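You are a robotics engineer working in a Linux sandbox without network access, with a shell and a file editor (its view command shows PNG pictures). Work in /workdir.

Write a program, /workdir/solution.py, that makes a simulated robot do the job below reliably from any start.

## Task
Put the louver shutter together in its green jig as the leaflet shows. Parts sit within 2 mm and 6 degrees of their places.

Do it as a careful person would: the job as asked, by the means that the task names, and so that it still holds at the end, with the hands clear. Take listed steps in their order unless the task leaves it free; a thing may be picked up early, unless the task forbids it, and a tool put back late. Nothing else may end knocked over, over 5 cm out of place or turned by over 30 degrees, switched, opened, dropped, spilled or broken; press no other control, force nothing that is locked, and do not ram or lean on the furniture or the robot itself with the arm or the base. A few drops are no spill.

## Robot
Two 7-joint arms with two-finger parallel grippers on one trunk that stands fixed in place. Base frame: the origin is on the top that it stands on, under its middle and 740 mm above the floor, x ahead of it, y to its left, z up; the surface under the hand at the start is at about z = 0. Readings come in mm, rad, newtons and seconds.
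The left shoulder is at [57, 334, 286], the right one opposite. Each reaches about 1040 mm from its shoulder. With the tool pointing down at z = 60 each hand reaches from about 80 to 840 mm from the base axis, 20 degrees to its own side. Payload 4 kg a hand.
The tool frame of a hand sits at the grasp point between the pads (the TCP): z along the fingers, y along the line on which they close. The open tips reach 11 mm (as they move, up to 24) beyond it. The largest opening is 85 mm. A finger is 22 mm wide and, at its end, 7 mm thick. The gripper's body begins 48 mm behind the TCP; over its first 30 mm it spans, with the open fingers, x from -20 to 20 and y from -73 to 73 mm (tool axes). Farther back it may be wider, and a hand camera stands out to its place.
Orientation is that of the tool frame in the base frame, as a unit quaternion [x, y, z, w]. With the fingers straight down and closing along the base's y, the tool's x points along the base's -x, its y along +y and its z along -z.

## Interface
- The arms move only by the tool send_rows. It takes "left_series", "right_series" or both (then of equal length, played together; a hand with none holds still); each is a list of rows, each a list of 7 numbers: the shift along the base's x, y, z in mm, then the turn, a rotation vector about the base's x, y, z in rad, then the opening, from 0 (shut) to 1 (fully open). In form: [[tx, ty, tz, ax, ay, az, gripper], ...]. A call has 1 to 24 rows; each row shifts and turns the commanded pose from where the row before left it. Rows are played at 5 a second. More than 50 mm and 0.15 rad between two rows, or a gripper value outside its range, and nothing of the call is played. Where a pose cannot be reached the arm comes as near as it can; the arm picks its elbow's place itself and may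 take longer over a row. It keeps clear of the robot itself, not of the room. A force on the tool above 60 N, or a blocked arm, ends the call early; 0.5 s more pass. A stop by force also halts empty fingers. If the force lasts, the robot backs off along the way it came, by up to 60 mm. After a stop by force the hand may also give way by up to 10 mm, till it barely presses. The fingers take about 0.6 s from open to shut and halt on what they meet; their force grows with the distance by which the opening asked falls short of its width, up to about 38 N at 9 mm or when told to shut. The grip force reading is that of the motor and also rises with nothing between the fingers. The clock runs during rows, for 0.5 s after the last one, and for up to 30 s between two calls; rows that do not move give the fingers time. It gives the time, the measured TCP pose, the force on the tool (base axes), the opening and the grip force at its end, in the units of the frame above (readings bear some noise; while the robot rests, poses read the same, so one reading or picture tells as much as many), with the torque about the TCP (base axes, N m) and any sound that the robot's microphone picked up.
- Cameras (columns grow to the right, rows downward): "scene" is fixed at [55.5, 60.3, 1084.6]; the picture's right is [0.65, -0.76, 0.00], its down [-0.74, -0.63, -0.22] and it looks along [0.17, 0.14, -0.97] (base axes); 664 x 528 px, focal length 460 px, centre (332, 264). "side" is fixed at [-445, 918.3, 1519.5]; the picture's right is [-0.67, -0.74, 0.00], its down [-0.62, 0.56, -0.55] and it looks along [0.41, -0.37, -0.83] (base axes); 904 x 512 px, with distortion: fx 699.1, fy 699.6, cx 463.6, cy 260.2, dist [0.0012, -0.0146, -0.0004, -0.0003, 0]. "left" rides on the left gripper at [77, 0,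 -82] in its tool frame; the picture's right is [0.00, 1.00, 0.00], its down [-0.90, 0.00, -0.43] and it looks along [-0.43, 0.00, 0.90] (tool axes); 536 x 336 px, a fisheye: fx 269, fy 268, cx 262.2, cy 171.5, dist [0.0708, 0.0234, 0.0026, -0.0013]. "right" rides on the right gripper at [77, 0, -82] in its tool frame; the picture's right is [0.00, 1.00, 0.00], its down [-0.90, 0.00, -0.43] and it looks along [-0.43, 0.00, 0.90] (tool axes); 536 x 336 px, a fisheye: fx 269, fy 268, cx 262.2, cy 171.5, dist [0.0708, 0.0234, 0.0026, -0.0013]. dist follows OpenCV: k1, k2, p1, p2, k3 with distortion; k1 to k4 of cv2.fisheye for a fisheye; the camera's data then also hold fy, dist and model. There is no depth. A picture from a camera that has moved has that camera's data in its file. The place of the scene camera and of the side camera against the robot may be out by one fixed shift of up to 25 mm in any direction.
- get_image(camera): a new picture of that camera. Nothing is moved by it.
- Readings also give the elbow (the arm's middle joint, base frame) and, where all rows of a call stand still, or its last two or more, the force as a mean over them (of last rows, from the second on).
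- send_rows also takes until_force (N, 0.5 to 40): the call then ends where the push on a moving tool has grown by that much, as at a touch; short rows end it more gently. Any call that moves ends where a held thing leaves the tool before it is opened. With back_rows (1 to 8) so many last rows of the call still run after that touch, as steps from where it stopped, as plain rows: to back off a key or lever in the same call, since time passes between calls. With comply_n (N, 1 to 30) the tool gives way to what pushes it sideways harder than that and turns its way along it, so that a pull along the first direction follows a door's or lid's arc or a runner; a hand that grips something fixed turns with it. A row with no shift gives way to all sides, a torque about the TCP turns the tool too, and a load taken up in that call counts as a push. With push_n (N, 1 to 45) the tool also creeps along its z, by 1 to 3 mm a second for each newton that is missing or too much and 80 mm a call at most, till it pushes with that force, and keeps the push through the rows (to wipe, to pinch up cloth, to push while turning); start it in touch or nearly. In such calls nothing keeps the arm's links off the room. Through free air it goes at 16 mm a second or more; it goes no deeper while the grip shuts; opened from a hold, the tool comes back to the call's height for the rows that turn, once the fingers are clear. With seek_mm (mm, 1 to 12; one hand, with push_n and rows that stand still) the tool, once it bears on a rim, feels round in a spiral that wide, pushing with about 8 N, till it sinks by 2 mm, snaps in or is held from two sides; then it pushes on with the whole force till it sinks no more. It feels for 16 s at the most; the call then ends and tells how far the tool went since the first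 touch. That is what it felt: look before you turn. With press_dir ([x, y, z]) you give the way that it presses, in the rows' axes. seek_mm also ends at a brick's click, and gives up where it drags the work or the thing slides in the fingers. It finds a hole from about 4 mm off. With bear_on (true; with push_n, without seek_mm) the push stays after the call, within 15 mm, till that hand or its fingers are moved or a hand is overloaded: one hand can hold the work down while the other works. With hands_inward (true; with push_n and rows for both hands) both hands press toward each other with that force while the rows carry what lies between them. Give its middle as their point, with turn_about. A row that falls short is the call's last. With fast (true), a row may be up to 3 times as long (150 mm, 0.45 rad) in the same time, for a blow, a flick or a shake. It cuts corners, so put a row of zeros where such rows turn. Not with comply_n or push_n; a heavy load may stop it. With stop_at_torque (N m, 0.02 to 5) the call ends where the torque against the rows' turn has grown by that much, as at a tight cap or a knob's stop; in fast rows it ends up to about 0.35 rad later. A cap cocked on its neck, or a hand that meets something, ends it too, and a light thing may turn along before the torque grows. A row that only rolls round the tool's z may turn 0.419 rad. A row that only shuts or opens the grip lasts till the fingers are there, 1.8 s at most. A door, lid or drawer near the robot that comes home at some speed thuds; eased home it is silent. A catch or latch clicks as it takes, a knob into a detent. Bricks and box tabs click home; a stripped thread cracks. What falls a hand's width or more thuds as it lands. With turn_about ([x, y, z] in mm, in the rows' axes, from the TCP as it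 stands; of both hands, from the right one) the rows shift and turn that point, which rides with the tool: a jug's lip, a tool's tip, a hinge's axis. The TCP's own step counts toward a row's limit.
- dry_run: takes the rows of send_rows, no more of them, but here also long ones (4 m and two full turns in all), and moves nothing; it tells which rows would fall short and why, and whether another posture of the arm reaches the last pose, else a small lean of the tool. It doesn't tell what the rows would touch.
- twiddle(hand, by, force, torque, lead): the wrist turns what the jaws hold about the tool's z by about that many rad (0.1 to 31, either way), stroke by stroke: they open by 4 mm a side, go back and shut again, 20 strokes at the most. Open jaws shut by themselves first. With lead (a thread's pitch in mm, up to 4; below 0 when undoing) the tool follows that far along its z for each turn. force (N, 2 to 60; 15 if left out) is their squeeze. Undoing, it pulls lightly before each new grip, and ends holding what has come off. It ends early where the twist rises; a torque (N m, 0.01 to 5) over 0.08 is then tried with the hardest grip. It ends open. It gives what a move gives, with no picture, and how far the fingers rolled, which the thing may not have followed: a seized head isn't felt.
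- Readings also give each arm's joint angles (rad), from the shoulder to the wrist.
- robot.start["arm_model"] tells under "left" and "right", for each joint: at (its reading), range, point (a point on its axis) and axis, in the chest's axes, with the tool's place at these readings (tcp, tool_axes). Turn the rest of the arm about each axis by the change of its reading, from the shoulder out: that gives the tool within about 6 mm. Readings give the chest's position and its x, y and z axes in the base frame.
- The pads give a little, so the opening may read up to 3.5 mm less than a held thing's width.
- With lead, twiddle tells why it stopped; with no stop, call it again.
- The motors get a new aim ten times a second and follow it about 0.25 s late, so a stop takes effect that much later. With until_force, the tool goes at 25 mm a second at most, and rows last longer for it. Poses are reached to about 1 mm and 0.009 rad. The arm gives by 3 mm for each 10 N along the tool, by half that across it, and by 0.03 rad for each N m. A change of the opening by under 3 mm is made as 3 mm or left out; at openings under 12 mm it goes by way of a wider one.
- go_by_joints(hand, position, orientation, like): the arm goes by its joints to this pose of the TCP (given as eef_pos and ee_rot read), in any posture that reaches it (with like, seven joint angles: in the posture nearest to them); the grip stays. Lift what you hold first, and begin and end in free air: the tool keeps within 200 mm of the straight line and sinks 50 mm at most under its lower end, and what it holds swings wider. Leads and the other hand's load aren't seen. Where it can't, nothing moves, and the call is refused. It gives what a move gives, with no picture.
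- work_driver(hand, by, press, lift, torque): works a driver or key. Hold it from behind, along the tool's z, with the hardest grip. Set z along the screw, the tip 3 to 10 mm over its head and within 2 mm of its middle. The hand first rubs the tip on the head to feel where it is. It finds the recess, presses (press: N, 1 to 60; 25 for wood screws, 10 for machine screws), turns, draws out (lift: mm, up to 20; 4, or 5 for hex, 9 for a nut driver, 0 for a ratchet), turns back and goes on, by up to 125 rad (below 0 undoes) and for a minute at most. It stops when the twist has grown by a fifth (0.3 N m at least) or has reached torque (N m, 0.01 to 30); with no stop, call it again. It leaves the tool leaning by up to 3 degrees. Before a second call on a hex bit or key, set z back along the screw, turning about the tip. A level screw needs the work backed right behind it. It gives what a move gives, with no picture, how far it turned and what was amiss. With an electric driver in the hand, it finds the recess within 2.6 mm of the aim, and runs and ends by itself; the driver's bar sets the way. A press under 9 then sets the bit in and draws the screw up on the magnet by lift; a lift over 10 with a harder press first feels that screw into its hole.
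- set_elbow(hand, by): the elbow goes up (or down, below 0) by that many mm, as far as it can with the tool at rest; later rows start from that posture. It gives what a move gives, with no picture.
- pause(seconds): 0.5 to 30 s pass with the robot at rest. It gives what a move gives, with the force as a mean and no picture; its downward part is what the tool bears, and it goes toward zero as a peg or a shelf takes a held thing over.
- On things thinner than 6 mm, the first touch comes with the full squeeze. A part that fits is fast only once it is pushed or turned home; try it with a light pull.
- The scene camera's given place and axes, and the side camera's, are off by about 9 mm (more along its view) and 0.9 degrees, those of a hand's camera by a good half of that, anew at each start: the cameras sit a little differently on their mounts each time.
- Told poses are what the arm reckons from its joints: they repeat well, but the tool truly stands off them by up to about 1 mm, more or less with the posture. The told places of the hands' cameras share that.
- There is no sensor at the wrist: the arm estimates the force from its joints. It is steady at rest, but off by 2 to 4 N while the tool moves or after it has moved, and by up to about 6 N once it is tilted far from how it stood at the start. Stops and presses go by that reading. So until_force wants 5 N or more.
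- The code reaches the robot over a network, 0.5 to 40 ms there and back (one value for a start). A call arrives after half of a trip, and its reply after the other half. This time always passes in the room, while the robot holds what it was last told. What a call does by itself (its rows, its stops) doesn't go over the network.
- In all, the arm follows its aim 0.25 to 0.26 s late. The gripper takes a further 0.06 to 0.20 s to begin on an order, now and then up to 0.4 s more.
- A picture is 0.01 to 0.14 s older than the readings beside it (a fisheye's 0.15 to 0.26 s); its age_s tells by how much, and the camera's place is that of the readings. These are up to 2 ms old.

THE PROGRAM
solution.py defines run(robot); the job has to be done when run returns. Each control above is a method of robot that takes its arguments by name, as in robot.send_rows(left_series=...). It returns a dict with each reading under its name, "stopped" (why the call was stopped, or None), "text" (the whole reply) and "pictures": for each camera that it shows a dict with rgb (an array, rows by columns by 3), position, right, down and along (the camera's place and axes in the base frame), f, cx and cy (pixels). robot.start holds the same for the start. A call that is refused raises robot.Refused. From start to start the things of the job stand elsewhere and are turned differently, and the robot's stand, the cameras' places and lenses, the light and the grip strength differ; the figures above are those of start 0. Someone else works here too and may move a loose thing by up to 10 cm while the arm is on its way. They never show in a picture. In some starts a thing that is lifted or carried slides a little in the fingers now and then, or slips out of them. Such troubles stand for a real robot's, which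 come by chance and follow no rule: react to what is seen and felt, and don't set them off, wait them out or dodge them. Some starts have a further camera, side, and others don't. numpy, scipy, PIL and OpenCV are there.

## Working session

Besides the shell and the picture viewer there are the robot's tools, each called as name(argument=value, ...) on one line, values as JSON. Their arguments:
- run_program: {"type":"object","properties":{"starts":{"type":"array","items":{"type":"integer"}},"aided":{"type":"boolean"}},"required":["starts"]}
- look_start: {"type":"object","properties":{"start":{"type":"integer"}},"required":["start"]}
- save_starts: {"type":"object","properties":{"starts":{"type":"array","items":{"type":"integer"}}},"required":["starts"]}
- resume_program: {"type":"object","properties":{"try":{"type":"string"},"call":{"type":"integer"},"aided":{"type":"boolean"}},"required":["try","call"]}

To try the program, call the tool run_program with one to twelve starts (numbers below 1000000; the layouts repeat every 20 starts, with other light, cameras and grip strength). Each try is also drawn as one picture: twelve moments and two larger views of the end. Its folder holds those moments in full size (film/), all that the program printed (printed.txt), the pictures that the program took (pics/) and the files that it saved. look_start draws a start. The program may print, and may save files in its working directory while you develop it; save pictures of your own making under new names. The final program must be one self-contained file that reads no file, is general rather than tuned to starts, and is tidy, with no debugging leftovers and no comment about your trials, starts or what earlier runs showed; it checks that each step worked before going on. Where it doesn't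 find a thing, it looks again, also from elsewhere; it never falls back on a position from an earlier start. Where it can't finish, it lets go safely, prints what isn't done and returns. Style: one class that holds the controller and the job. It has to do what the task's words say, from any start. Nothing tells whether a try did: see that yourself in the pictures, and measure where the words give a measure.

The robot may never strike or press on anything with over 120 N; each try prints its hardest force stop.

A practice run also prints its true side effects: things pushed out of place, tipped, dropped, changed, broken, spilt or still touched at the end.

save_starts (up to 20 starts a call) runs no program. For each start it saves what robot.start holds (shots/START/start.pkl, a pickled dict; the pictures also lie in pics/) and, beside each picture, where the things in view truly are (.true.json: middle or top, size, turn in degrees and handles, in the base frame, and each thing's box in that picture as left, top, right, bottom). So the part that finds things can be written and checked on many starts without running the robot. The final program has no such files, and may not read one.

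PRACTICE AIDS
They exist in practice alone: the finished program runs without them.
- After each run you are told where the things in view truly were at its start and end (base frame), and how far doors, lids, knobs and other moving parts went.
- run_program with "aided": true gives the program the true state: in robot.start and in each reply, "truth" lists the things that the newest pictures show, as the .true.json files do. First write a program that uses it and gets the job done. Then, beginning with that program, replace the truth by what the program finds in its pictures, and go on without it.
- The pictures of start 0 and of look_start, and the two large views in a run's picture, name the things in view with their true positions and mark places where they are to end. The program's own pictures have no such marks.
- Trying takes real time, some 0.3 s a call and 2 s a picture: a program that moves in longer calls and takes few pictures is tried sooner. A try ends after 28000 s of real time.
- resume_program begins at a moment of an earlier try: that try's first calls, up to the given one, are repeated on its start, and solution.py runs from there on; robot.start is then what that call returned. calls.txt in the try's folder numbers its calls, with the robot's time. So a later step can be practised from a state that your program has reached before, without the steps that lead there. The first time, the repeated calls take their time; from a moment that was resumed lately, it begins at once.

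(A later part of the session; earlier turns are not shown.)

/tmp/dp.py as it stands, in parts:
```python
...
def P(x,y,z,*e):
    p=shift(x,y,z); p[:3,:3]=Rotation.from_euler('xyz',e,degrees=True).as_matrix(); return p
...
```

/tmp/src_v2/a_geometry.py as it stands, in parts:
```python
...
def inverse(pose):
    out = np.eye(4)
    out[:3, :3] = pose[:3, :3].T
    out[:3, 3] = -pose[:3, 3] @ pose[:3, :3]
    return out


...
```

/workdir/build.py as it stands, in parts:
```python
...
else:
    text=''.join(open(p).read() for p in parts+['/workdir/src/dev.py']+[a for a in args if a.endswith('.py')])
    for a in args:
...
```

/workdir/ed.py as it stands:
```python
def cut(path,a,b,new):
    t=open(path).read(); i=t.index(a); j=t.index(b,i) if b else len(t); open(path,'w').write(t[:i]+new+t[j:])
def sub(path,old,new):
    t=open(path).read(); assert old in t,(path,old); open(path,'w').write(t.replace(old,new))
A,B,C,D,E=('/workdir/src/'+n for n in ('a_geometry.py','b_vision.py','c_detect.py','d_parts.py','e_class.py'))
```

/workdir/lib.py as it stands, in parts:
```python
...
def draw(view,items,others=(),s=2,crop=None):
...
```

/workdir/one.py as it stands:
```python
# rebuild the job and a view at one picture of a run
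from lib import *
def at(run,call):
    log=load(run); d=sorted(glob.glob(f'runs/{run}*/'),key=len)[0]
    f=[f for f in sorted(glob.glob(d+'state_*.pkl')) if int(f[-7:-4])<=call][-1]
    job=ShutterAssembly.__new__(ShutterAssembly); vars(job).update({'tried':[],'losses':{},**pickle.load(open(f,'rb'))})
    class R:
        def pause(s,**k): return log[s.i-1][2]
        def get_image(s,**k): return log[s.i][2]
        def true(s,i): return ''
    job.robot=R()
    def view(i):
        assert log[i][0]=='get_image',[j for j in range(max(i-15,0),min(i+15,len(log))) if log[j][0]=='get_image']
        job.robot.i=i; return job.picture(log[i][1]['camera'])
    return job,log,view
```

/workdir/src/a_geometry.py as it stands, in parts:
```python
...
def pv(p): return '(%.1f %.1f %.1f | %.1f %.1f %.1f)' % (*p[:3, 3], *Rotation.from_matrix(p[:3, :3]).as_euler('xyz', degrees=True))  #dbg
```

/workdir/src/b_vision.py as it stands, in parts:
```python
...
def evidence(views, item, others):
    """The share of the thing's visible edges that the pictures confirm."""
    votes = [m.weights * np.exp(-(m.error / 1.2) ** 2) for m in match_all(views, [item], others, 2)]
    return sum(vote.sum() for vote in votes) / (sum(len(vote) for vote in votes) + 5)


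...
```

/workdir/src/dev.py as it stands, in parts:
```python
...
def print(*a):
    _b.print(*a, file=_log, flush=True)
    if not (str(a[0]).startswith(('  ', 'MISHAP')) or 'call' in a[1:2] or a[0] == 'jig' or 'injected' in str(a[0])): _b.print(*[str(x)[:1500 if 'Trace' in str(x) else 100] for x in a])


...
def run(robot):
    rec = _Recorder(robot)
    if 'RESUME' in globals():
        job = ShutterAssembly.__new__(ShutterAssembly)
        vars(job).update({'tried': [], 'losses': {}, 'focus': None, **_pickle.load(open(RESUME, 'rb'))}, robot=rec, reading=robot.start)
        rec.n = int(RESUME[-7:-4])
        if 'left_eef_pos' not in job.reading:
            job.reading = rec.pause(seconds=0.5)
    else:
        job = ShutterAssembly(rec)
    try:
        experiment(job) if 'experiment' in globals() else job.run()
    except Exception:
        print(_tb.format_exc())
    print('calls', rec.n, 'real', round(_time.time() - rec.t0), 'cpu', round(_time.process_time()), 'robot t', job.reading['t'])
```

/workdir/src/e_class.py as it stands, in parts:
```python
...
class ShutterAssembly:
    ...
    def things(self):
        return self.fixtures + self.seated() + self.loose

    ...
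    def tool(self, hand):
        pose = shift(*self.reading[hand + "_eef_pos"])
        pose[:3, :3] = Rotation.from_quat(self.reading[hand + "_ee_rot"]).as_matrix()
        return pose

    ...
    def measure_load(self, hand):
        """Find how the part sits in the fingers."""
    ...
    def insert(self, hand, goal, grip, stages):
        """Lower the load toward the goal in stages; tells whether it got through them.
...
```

```bash
cd /workdir && grep -A300 "slat 5 call" runs/033_start27/log.txt | grep -v "elbow\|^   \[\|gripped" | cut -c1-170 | sed '/slat 6 call/,$d' | tail -42; echo; grep -A300 "cover 1 call" runs/033_start22/log.txt | grep -v "elbow\|^   \[" | cut -c1-150 | sed '/cover 2 call/,$d' | head -50
```

```text
  in hand 0.82 (1.0 -0.1 -0.3 | 1.1 0.3 0.7) 25.9 true-est [-0.8  0.7 -0.1] tilt 151
  look 0.85 (410.0 278.3 85.5 | 61.0 6.1 164.9) moved [ 0.6 -0.3  1.2] true-est [-0.  -0.3 -0.5] tilt 151
  in hand 0.76 (3.4 -0.3 -1.1 | 0.1 3.2 0.0) 6.0 true-est [-3.7  0.5 -4.3] tilt 50
  insert (2.9 -0.6 46.3 | -0.2 -6.0 0.2) -> (2.9 -1.1 29.9 | -0.2 -6.6 0.4) [1.8, -1.1, 3.3]
  insert (-1.1 -0.5 30.2 | 0.4 -2.9 -0.1) -> (-1.5 -0.6 28.0 | 0.1 -3.1 -0.2) [0.2, -3.2, 10.0]
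  in hand 0.52 (1.7 -0.0 0.2 | 0.0 0.6 0.0) 6.0 true-est [-5.9  0.  -4.2] tilt 47
  insert (-2.6 -0.1 39.8 | 0.0 5.9 -0.0) -> (-4.6 0.0 30.0 | 0.2 5.9 -0.0) [-3.3, -2.1, 3.3]
  insert (0.6 -0.4 30.4 | 0.0 2.8 0.1) -> (0.2 0.1 23.4 | 0.0 2.5 0.2) [1.1, -0.6, 3.1]
  insert (0.0 0.2 23.7 | -0.2 0.2 -0.2) -> (0.1 1.2 15.5 | -0.2 -0.2 -0.0) [1.9, -0.3, 0.5]
  in hand 0.4 (-0.1 -0.2 -1.5 | 0.0 1.1 0.1) 6.0 true-est [-7.4  0.4 -0.7] tilt 49
  insert (4.5 -0.2 45.2 | 0.2 -6.4 -0.1) -> (5.1 -0.4 29.2 | 0.2 -6.4 -0.1) [1.0, 0.2, -0.5]
  insert (0.1 -0.5 28.7 | -0.1 -2.9 0.0) -> (0.4 -0.8 21.9 | -0.1 -2.9 -0.1) [1.4, -0.5, -0.6]
  insert (-0.6 0.0 21.8 | 0.2 0.3 0.1) -> (-0.6 0.6 14.3 | 0.1 -0.0 0.3) [-0.6, -3.1, 9.5]
  in hand 0.45 (-1.5 0.0 -1.2 | -0.0 0.2 -0.4) 6.0 true-est [-5.7  0.3  1. ] tilt 49
  insert (-4.0 -0.5 37.2 | -0.2 6.1 -0.2) -> (-4.4 -0.5 28.6 | -0.0 6.0 -0.3) [1.3, 1.2, 1.5]
  insert (0.2 -0.4 28.9 | -0.0 3.1 -0.3) -> (-0.2 -0.3 22.7 | 0.1 3.2 -0.4) [1.6, -0.2, 2.1]
  insert (0.1 0.1 22.7 | -0.2 0.0 0.3) -> (-0.3 0.2 14.3 | -0.1 -0.3 0.3) [2.1, -0.9, 11.5]
slat 5: it does not go in
MISHAP at call 1036 left (338.1 -53.8 78.1 | 140.0 3.5 177.6) {'slat'}
  in hand 0.45 (-2.5 0.1 -1.0 | -0.0 -1.0 0.4) 6.0 true-est [-3.6  0.3  1.8] tilt 49
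  aside (470.0 225.0 13.0 | 0.0 0.0 -30.0) 0.2 40
slat 5 call 1057 left cost 0.2 0.0 grip (3.8 -0.0 25.8 | 180.0 9.0 -0.0) 15.6  cpu 0.2
  look 0.87 (468.9 225.5 13.0 | 0.0 0.0 -30.3) moved [-0.2  0.1  0. ] true-est [-0.2  0.5  0. ] tilt 90
  in hand 0.62 (4.1 -0.4 -0.0 | 0.2 2.8 0.1) 6.0 true-est [-3.1  0.8  1. ] tilt 50
  insert (3.5 -0.2 46.4 | 0.1 -6.2 0.0) -> (3.2 -0.5 29.2 | -0.0 -6.2 0.0) [1.5, 0.0, -0.2]
  insert (-1.3 -0.0 29.2 | 0.0 -2.9 0.0) -> (-2.0 0.4 22.6 | 0.0 -3.0 -0.1) [0.8, -2.3, 2.3]
  insert (1.9 0.3 21.9 | 0.0 -0.0 0.2) -> (0.5 0.4 11.9 | 0.2 0.1 0.2) [2.9, 1.1, 8.0]
  in hand 0.58 (-0.6 -0.1 -0.1 | -0.1 -1.2 -0.2) 6.0 true-est [-3.3  0.5  2.7] tilt 49
  confirm 0.16 (-0.8 -1.0 6.5 | -0.2 -0.9 -1.7) [1.9 6.6] true-est [-4.6  0.2  7.5] tilt 46
slat 5: it is not in its place
MISHAP at call 1092 left (336.9 -57.6 99.7 | 179.7 0.1 177.0) {'slat'}
  stray slat [3381, 33, 26, 21] [(0.81, '(340.8 -18.3 38.0 | 42.5 -10.0 -9.8)'), (0.62, '(492.7 -54.0 47.0 | 77.8 22.9 79.5)')]
  stray slat [3464, 101, 40, 33, 30, 21, 20, 11, 9] [(0.82, '(340.8 -18.3 38.1 | 42.3 -9.9 -9.8)'), (0.38, '(362.5 -22.3 42.8 | 42.1 -7.6 -9.6)')]
  adopted true-est [ 0.3 -0.5  0.3] tilt 46
slat 5 call 1114 left cost 1.8 0.2 grip (-3.8 0.0 25.8 | -180.0 9.0 -180.0) 15.6  cpu 0.1
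  look 0.74 (343.1 -17.8 38.4 | 42.2 -10.3 -9.7) moved [2.4 0.5 0.3] true-est [-1.9 -1.1  1. ] tilt 46
  in hand 0.61 (-0.6 0.1 -0.6 | -0.0 -0.8 -0.0) 6.0 true-est [ 0.4 -0.7  2.1] tilt 49
  insert (3.5 -0.3 46.2 | -0.0 -6.0 0.3) -> (3.1 -0.3 28.0 | 0.1 -5.9 0.1) [0.6, 0.2, 2.5]
  insert (-0.7 -0.3 28.0 | 0.1 -3.1 0.0) -> (-0.5 0.1 22.3 | 0.2 -2.9 0.2) [1.5, -0.4, 2.4]
  insert (-0.2 0.1 22.4 | 0.1 0.3 0.1) -> (-0.2 0.1 9.9 | 0.1 0.1 0.1) [0.9, 2.1, 2.2]
  in hand 0.75 (0.2 0.3 0.1 | -0.3 -0.8 0.1) 6.0 true-est [-0.5 -0.3  1.7] tilt 50
  confirm 0.8 (-0.8 -0.9 -1.2 | -1.0 -0.1 -0.0) [ 0.6 -1.5] true-est [-0.5  0.   1.9] tilt 50

cover 1 call 871 left cost 1.1 0.1 grip (59.8 0.0 22.5 | 180.0 12.0 -0.0) 44  cpu 0.2
  look 0.91 (332.1 389.6 4.5 | -0.0 0.0 1.5) moved [-0.4 -1.   0. ] true-est [0.9 0.4 0.5] tilt 0
  gripped 34.0 32.1 [-2.6, 0.1, -0.8] (-0.0 0.5 0.1 | 0.1 0.3 -0.1)
  INJECT cover (332.5 388.9 75.3 | 0.2 -0.3 1.6)
cover 1: the left hand did not get through: injected slip
MISHAP at call 881 left (394.2 342.5 97.4 | -179.7 11.9 -8.6) {'cover'}
  found cover (333.3 389.5 4.5 | -0.0 0.0 1.4) 0.89 True
cover 1 call 893 left cost 2.5 0.1 grip (59.8 -0.0 22.5 | 180.0 12.0 -0.0) 44  cpu 0.2
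  look 0.92 (333.4 389.3 4.5 | -0.0 0.0 1.3) moved [ 0.1 -0.2  0. ] true-est [0.7 0.7 0.5] tilt 0
  gripped 34.0 31.7 [-1.3, 0.6, 2.2] (-0.5 -0.6 0.4 | 0.1 -0.1 0.0)
  in hand 0.61 (1.5 0.1 0.5 | 0.0 -0.1 0.1) 34.0 
  insert (0.3 0.6 20.6 | -0.1 2.8 0.0) -> (-0.5 0.8 11.6 | 0.0 2.9 0.0) [-1.6, 1.1, -0.5]
  insert (0.3 0.1 11.7 | -0.2 1.4 0.0) -> (-0.1 -0.1 8.9 | -0.2 1.9 -0.0) [-1.8, -0.2, 1.0]
  insert (0.4 -2.4 8.6 | -0.0 1.2 1.1) -> (0.4 -2.3 6.5 | -0.0 1.4 1.1) [-1.6, 0.2, 0.2]
  insert (-0.2 1.8 6.8 | -0.1 1.1 -0.9) -> (-0.2 1.8 6.8 | -0.1 1.1 -0.9) [-1.4, 0.4, 0.6]
  insert (-0.0 -0.4 6.1 | -0.2 -0.4 -0.0) -> (-0.3 -0.3 2.4 | -0.1 0.0 -0.1) [-0.8, 0.7, 6.8]
  in hand 0.65 (-0.3 0.3 3.3 | -0.2 3.4 -0.3) 34.0 
  in hand 0.58 (1.0 0.1 0.1 | -0.1 -0.1 0.0) 34.0 
  insert (0.1 0.2 20.9 | 0.0 -3.3 -0.2) -> (-0.2 0.1 11.9 | 0.2 -2.4 -0.3) [-2.5, 0.6, 2.3]
  insert (0.4 -0.3 12.4 | 0.2 -1.8 0.2) -> (0.1 -0.2 8.7 | 0.2 -1.4 0.3) [-2.1, 0.2, 2.4]
  insert (-0.6 -2.5 8.2 | 0.2 -1.1 -1.1) -> (-0.3 -2.8 7.4 | 0.1 -0.8 -1.1) [-2.1, 1.5, 2.9]
  insert (0.1 2.5 7.3 | 0.2 -0.9 1.0) -> (-0.1 2.6 6.6 | 0.2 -0.6 0.9) [-1.9, 0.0, 1.2]
  insert (0.2 -0.0 7.0 | 0.3 0.1 -0.3) -> (0.2 0.1 3.4 | 0.2 0.5 -0.2) [-2.8, 2.4, 9.0]
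  in hand 0.7 (-1.3 -0.1 2.5 | -0.0 2.7 -0.0) 34.0 
  in hand 0.57 (1.0 -0.3 0.3 | -0.0 0.1 0.2) 34.0 
  insert (1.3 -0.2 20.4 | 0.3 2.9 -0.1) -> (1.1 0.1 10.9 | 0.3 2.9 -0.1) [-2.3, 1.4, 0.4]
  insert (1.7 0.0 11.1 | 0.2 1.4 -0.0) -> (1.5 -1.0 8.3 | 0.2 1.9 -0.0) [-2.2, 2.3, 1.0]
  insert (1.2 -1.6 8.2 | 0.1 0.7 0.7) -> (0.9 -1.8 6.2 | 0.1 0.7 0.9) [-1.7, 0.7, 1.2]
  insert (1.0 2.5 6.2 | -0.0 0.7 -1.2) -> (1.0 2.5 6.3 | -0.0 0.7 -1.2) [-3.5, 0.2, -0.1]
  insert (-0.1 -0.4 6.8 | -0.1 0.1 -0.0) -> (-0.2 -0.2 2.8 | -0.1 -0.0 0.1) [-4.8, 1.4, 9.3]
  in hand 0.68 (-0.3 0.3 2.9 | 0.1 3.3 -0.2) 34.0 
  in hand 0.57 (-0.6 -0.4 0.7 | -0.1 0.3 0.1) 34.0 
  insert (-1.4 -0.6 21.0 | 0.0 -2.9 0.2) -> (-1.5 -0.8 11.2 | 0.0 -2.6 0.2) [-2.3, 0.1, 1.2]
  insert (-1.6 0.0 12.2 | 0.0 -1.6 0.2) -> (-2.6 0.2 7.7 | 0.0 -1.1 0.2) [-1.3, 1.0, 0.7]
  insert (-1.5 -2.5 7.4 | 0.3 -1.2 -0.8) -> (-1.6 -2.6 6.8 | 0.2 -0.9 -0.8) [-0.4, 0.9, 1.8]
  insert (-1.4 1.7 6.7 | -0.3 -0.9 0.8) -> (-1.4 1.8 6.8 | -0.3 -0.9 0.8) [-1.5, 0.6, 3.1]
  insert (0.2 -0.1 7.2 | 0.3 0.3 -0.1) -> (0.4 0.6 3.2 | 0.4 0.5 -0.1) [-3.2, 1.1, 8.7]
  in hand 0.58 (-0.4 0.2 2.7 | 0.0 2.7 0.0) 34.0 
cover 1: it does not go in
MISHAP at call 1005 left (415.9 -36.6 84.0 | -179.5 2.8 -89.9) {'cover'}
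  in hand 0.51 (0.9 -0.1 0.4 | 0.1 0.4 0.0) 34.0 
  aside (425.0 270.0 4.5 | 0.0 0.0 0.0) 1.9 16
  gone cover (425.2 270.1 4.5 | 0.0 0.0 -0.1) 0.44
  found cover (367.0 270.2 4.5 | 0.0 0.0 -0.1) 0.82 True
cover 1 call 1025 right cost 1.2 0.5 grip (-55.0 0.0 20.7 | -180.0 0.0 -180.0) 44  cpu 0.2
  look 0.93 (368.0 271.2 4.5 | 0.0 0.0 -0.1) moved [1. 1. 0.] true-est [ 0.  -1.2  0.5] tilt 0
  gripped 34.0 31.9 [-1.1, -1.0, -0.5] (0.4 -0.5 -0.1 | -0.1 0.1 0.0)
  in hand 0.86 (0.1 -0.0 0.8 | 0.1 0.0 -0.1) 34.0 true-est [ 0.2 -0.1 -0.8] tilt 0
  insert (0.1 0.2 21.7 | 0.1 -3.1 0.0) -> (-0.2 -0.1 10.8 | 0.1 -3.1 0.0) [-1.4, -1.2, 1.1]
  insert (0.4 -0.0 11.1 | 0.2 -1.6 0.0) -> (-0.0 -0.1 7.9 | 0.2 -1.6 0.0) [0.1, -0.9, 0.7]
```

```bash
cd /workdir && cat > /tmp/ph.py <<'EOF'
import sys; sys.path.insert(0,'/workdir')
from one import *
job,log,view=at('033_start27',1040)
idx=[i for i in range(960,1135) if log[i][0]=='get_image']; print(idx)
EOF
python3 /tmp/ph.py; grep -n "slat 5 call" runs/033_start27/log.txt | cut -c1-200; ls runs/033_start27/state_{9,10}* | sed 's/.*state_//' | tr '\n' ' '
```

```text
[960, 965, 980, 992, 1007, 1022, 1041, 1050, 1053, 1057, 1060, 1072, 1086, 1092, 1097, 1100, 1104, 1108, 1111, 1114, 1118, 1129]
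271:slat 5 call 882 right cost 0.6 0.1 grip (5.9 0.0 26.3 | 180.0 14.0 -0.0) 15.6  cpu 0.2
280:slat 5 call 915 right cost 1.8 0.1 grip (5.9 -0.0 26.3 | 180.0 14.0 -0.0) 15.6  cpu 0.2
289:slat 5 call 948 right cost 18.7 0.0 grip (-30.8 24.0 0.0 | -90.0 0.0 -166.0) 36 MEET (410.0 280.0 85.0 | 59.1 7.2 165.2)(3.8 -0.0 25.8 | 180.0 9.0 -0.0) cpu 0.3
319:slat 5 call 1057 left cost 0.2 0.0 grip (3.8 -0.0 25.8 | 180.0 9.0 -0.0) 15.6  cpu 0.2
336:slat 5 call 1114 left cost 1.8 0.2 grip (-3.8 0.0 25.8 | -180.0 9.0 -180.0) 15.6  cpu 0.1
1036.pkl 1092.pkl 926.pkl 
```

```bash
cd /workdir && cat > /tmp/ph.py <<'EOF'
import sys; sys.path.insert(0,'/workdir')
from one import *
exec(open('/tmp/dp.py').read().split('def dbg')[0].split('def mk')[1].split('\n',2)[2])
job,log,view=at('033_start27',1040)
it=job.held['left']; ims=[]
for call in (1072,1129):
    it.grip=inverse(P(3.8,0,25.8,180,9,0)) if call==1072 else inverse(P(-3.8,0,25.8,-180,9,-180))
    job.robot.i=call; g0=it.grip
    v=view(call); it.pose=job.tool('left')@g0
    ims.append(draw(v,[it],job.things(),2)[150:520]); print('planned',evidence([v],it,job.things()))
    job.measure_load('left'); ims.append(draw(v,[it],job.things(),2)[150:520])
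    print([t for t in log[call][2]['truth'] if 'slat' in t['name'] and t['centre'][2]>40], pv(job.tool('left')@g0),pv(it.pose))
cv2.imwrite('/tmp/a.png',np.vstack(ims[:3]))
EOF
python3 /tmp/ph.py
```

```text
Traceback (most recent call last):
  File "/tmp/ph.py", line 7, in <module>
    it.grip=inverse(P(3.8,0,25.8,180,9,0)) if call==1072 else inverse(P(-3.8,0,25.8,-180,9,-180))
    ^^^^^^^
AttributeError: 'NoneType' object has no attribute 'grip' and no __dict__ for setting new attributes
```

View /tmp/a.png

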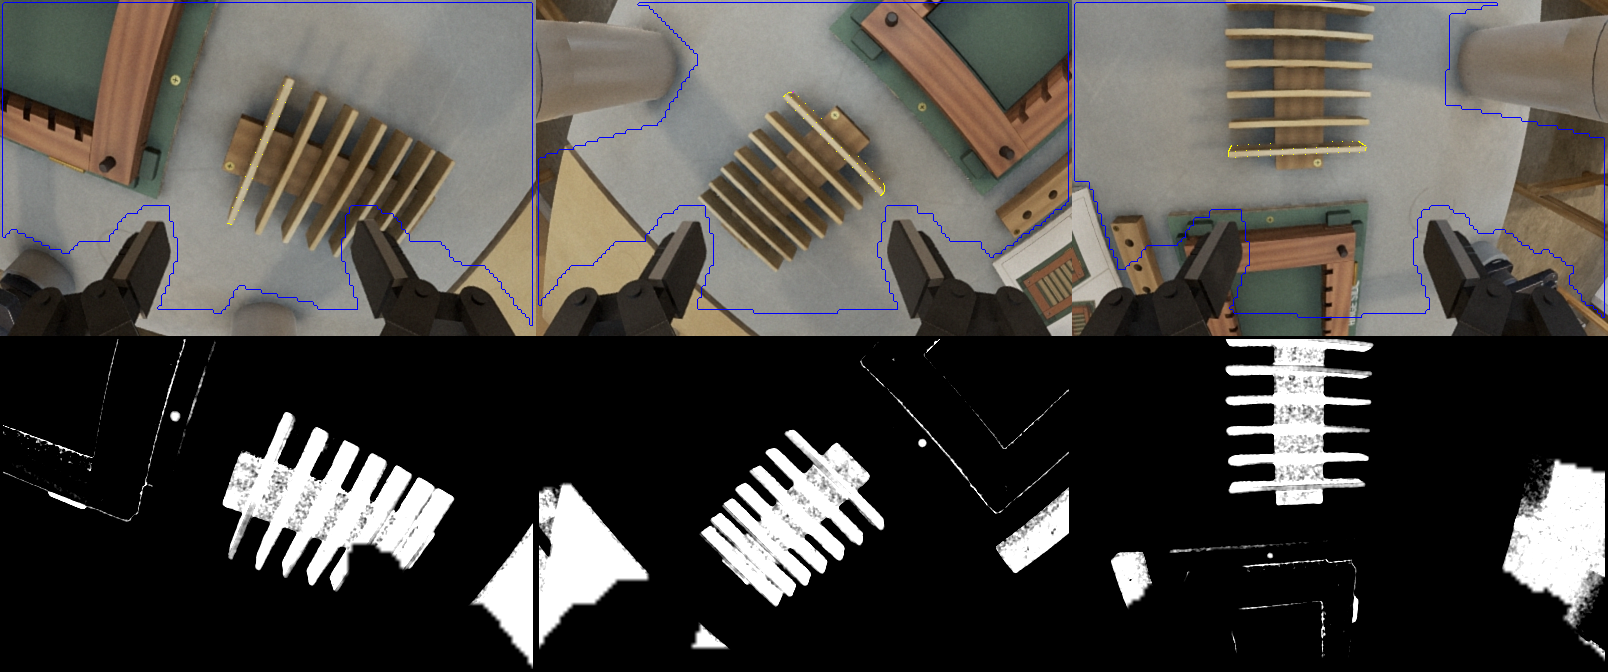

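```bash
cd /workdir && python3 - <<'EOF'
import sys; sys.path.insert(0,'/workdir')
from ed import *
sub('/workdir/one.py',"f=[f for f in sorted(glob.glob(d+'state_*.pkl')) if int(f[-7:-4])<=call][-1]","num=lambda f:int(f.split('_')[-1][:-4]); f=max((f for f in glob.glob(d+'state_*.pkl') if num(f)<=call),key=num)")
sub('/workdir/src/dev.py',"int(RESUME[-7:-4])","int(RESUME.split('_')[-1][:-4])")
EOF
rm -f /tmp/a.png; python3 /tmp/ph.py
```

```text
planned 0.07164119569949598
  in hand 0.61 (4.1 -0.4 -0.0 | 0.2 2.7 0.0) 6.0 
[{'name': 'louver slat', 'centre': [334.0, -41.0, 64.0], 'size': [26.0, 137.0, 6.0], 'yaw': -89.0, 'tilt': 50, 'foot_top_z': [52.0, 76.0]}] (335.0 -39.9 63.4 | -39.9 -0.2 -180.0) (330.9 -39.6 63.7 | -39.8 1.9 178.3)
planned 0.3567862127321411
  in hand 0.61 (-0.5 0.1 -0.5 | -0.0 -0.8 -0.1) 6.0 
[{'name': 'louver slat', 'centre': [336.0, -41.0, 64.0], 'size': [26.0, 137.0, 6.0], 'yaw': -91.0, 'tilt': 49, 'foot_top_z': [52.0, 76.0]}] (336.2 -39.5 63.1 | 40.0 -0.2 -0.1) (335.7 -39.1 62.8 | 40.0 -0.8 -0.7)
```

View /tmp/a.png

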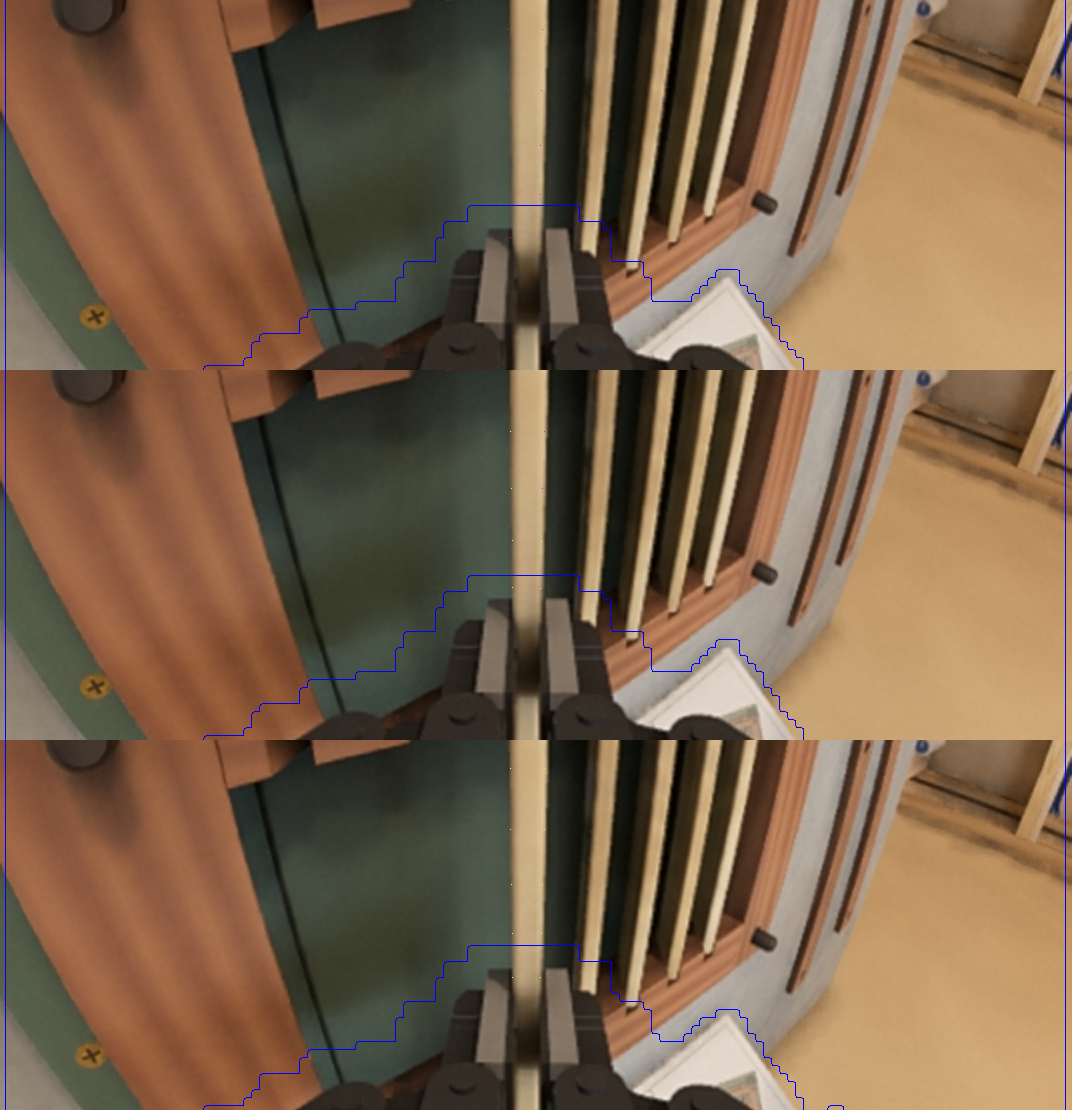

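```bash
cd /workdir && sed -i 's/draw(v,\[it\],job.things(),2)\[150:520\]/draw(v,[it],job.things(),4)[0:520,900:1250]/g; s/np.vstack(ims\[:3\])/np.hstack(ims)/' /tmp/ph.py && python3 /tmp/ph.py | grep "planned\|in hand"; grep "^jig" runs/033_start27/log.txt;  grep "in hand" runs/033_start27/log.txt | grep " 6.0 " | cut -c1-100 | head -12
```

```text
planned 0.07164119569949598
  in hand 0.61 (4.1 -0.4 -0.0 | 0.2 2.7 0.0) 6.0 
planned 0.3567862127321411
  in hand 0.61 (-0.5 0.1 -0.5 | -0.0 -0.8 -0.1) 6.0 
jig (337.3 20.0 12.0 | 0.0 -0.0 0.0) leaflet (551.4 20.2 6.0 | -0.0 30.0 0.0) 0.93 ['(0.3 6.2 -3.6 | -0.5 -0.3 -0.4)', '(6.0 0.2 -0.7 | 0.5 -0.3 -0.2)']
  in hand 0.79 (-0.3 0.1 1.5 | 0.8 -0.7 -0.3) 6.0 true-est [-0.9  0.  -1.2] tilt 49
  in hand 0.75 (0.6 -0.1 -0.1 | 0.1 0.4 0.2) 6.0 true-est [-0.7  0.4 -0.9] tilt 50
  in hand 0.69 (0.1 0.3 0.4 | 0.3 -0.0 0.0) 6.0 true-est [ 0.1 -0.3 -0.1] tilt 131
  in hand 0.83 (0.7 0.0 -0.0 | -0.1 -0.0 -0.0) 6.0 true-est [-0.2  0.1 -0.4] tilt 130
  in hand 0.81 (-0.8 -0.6 0.4 | -0.6 -0.6 -0.1) 6.0 true-est [-0.1  0.8  1.2] tilt 131
  in hand 0.82 (0.1 -0.0 -0.6 | -0.2 -0.5 -0.2) 6.0 true-est [0.  0.6 1. ] tilt 130
  in hand 0.86 (0.2 0.2 -0.4 | 0.1 -0.0 0.2) 6.0 true-est [-1.3  0.8  1.6] tilt 130
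  in hand 0.64 (-0.2 -0.3 1.0 | -0.1 1.1 -0.0) 6.0 true-est [ 0.3  0.5 -0.7] tilt 50
  in hand 0.83 (-0.1 -0.1 -0.7 | 0.2 -1.5 0.0) 6.0 true-est [-0.5  0.8 -0. ] tilt 50
  in hand 0.76 (3.4 -0.3 -1.1 | 0.1 3.2 0.0) 6.0 true-est [-3.7  0.5 -4.3] tilt 50
  in hand 0.52 (1.7 -0.0 0.2 | 0.0 0.6 0.0) 6.0 true-est [-5.9  0.  -4.2] tilt 47
  in hand 0.4 (-0.1 -0.2 -1.5 | 0.0 1.1 0.1) 6.0 true-est [-7.4  0.4 -0.7] tilt 49
```

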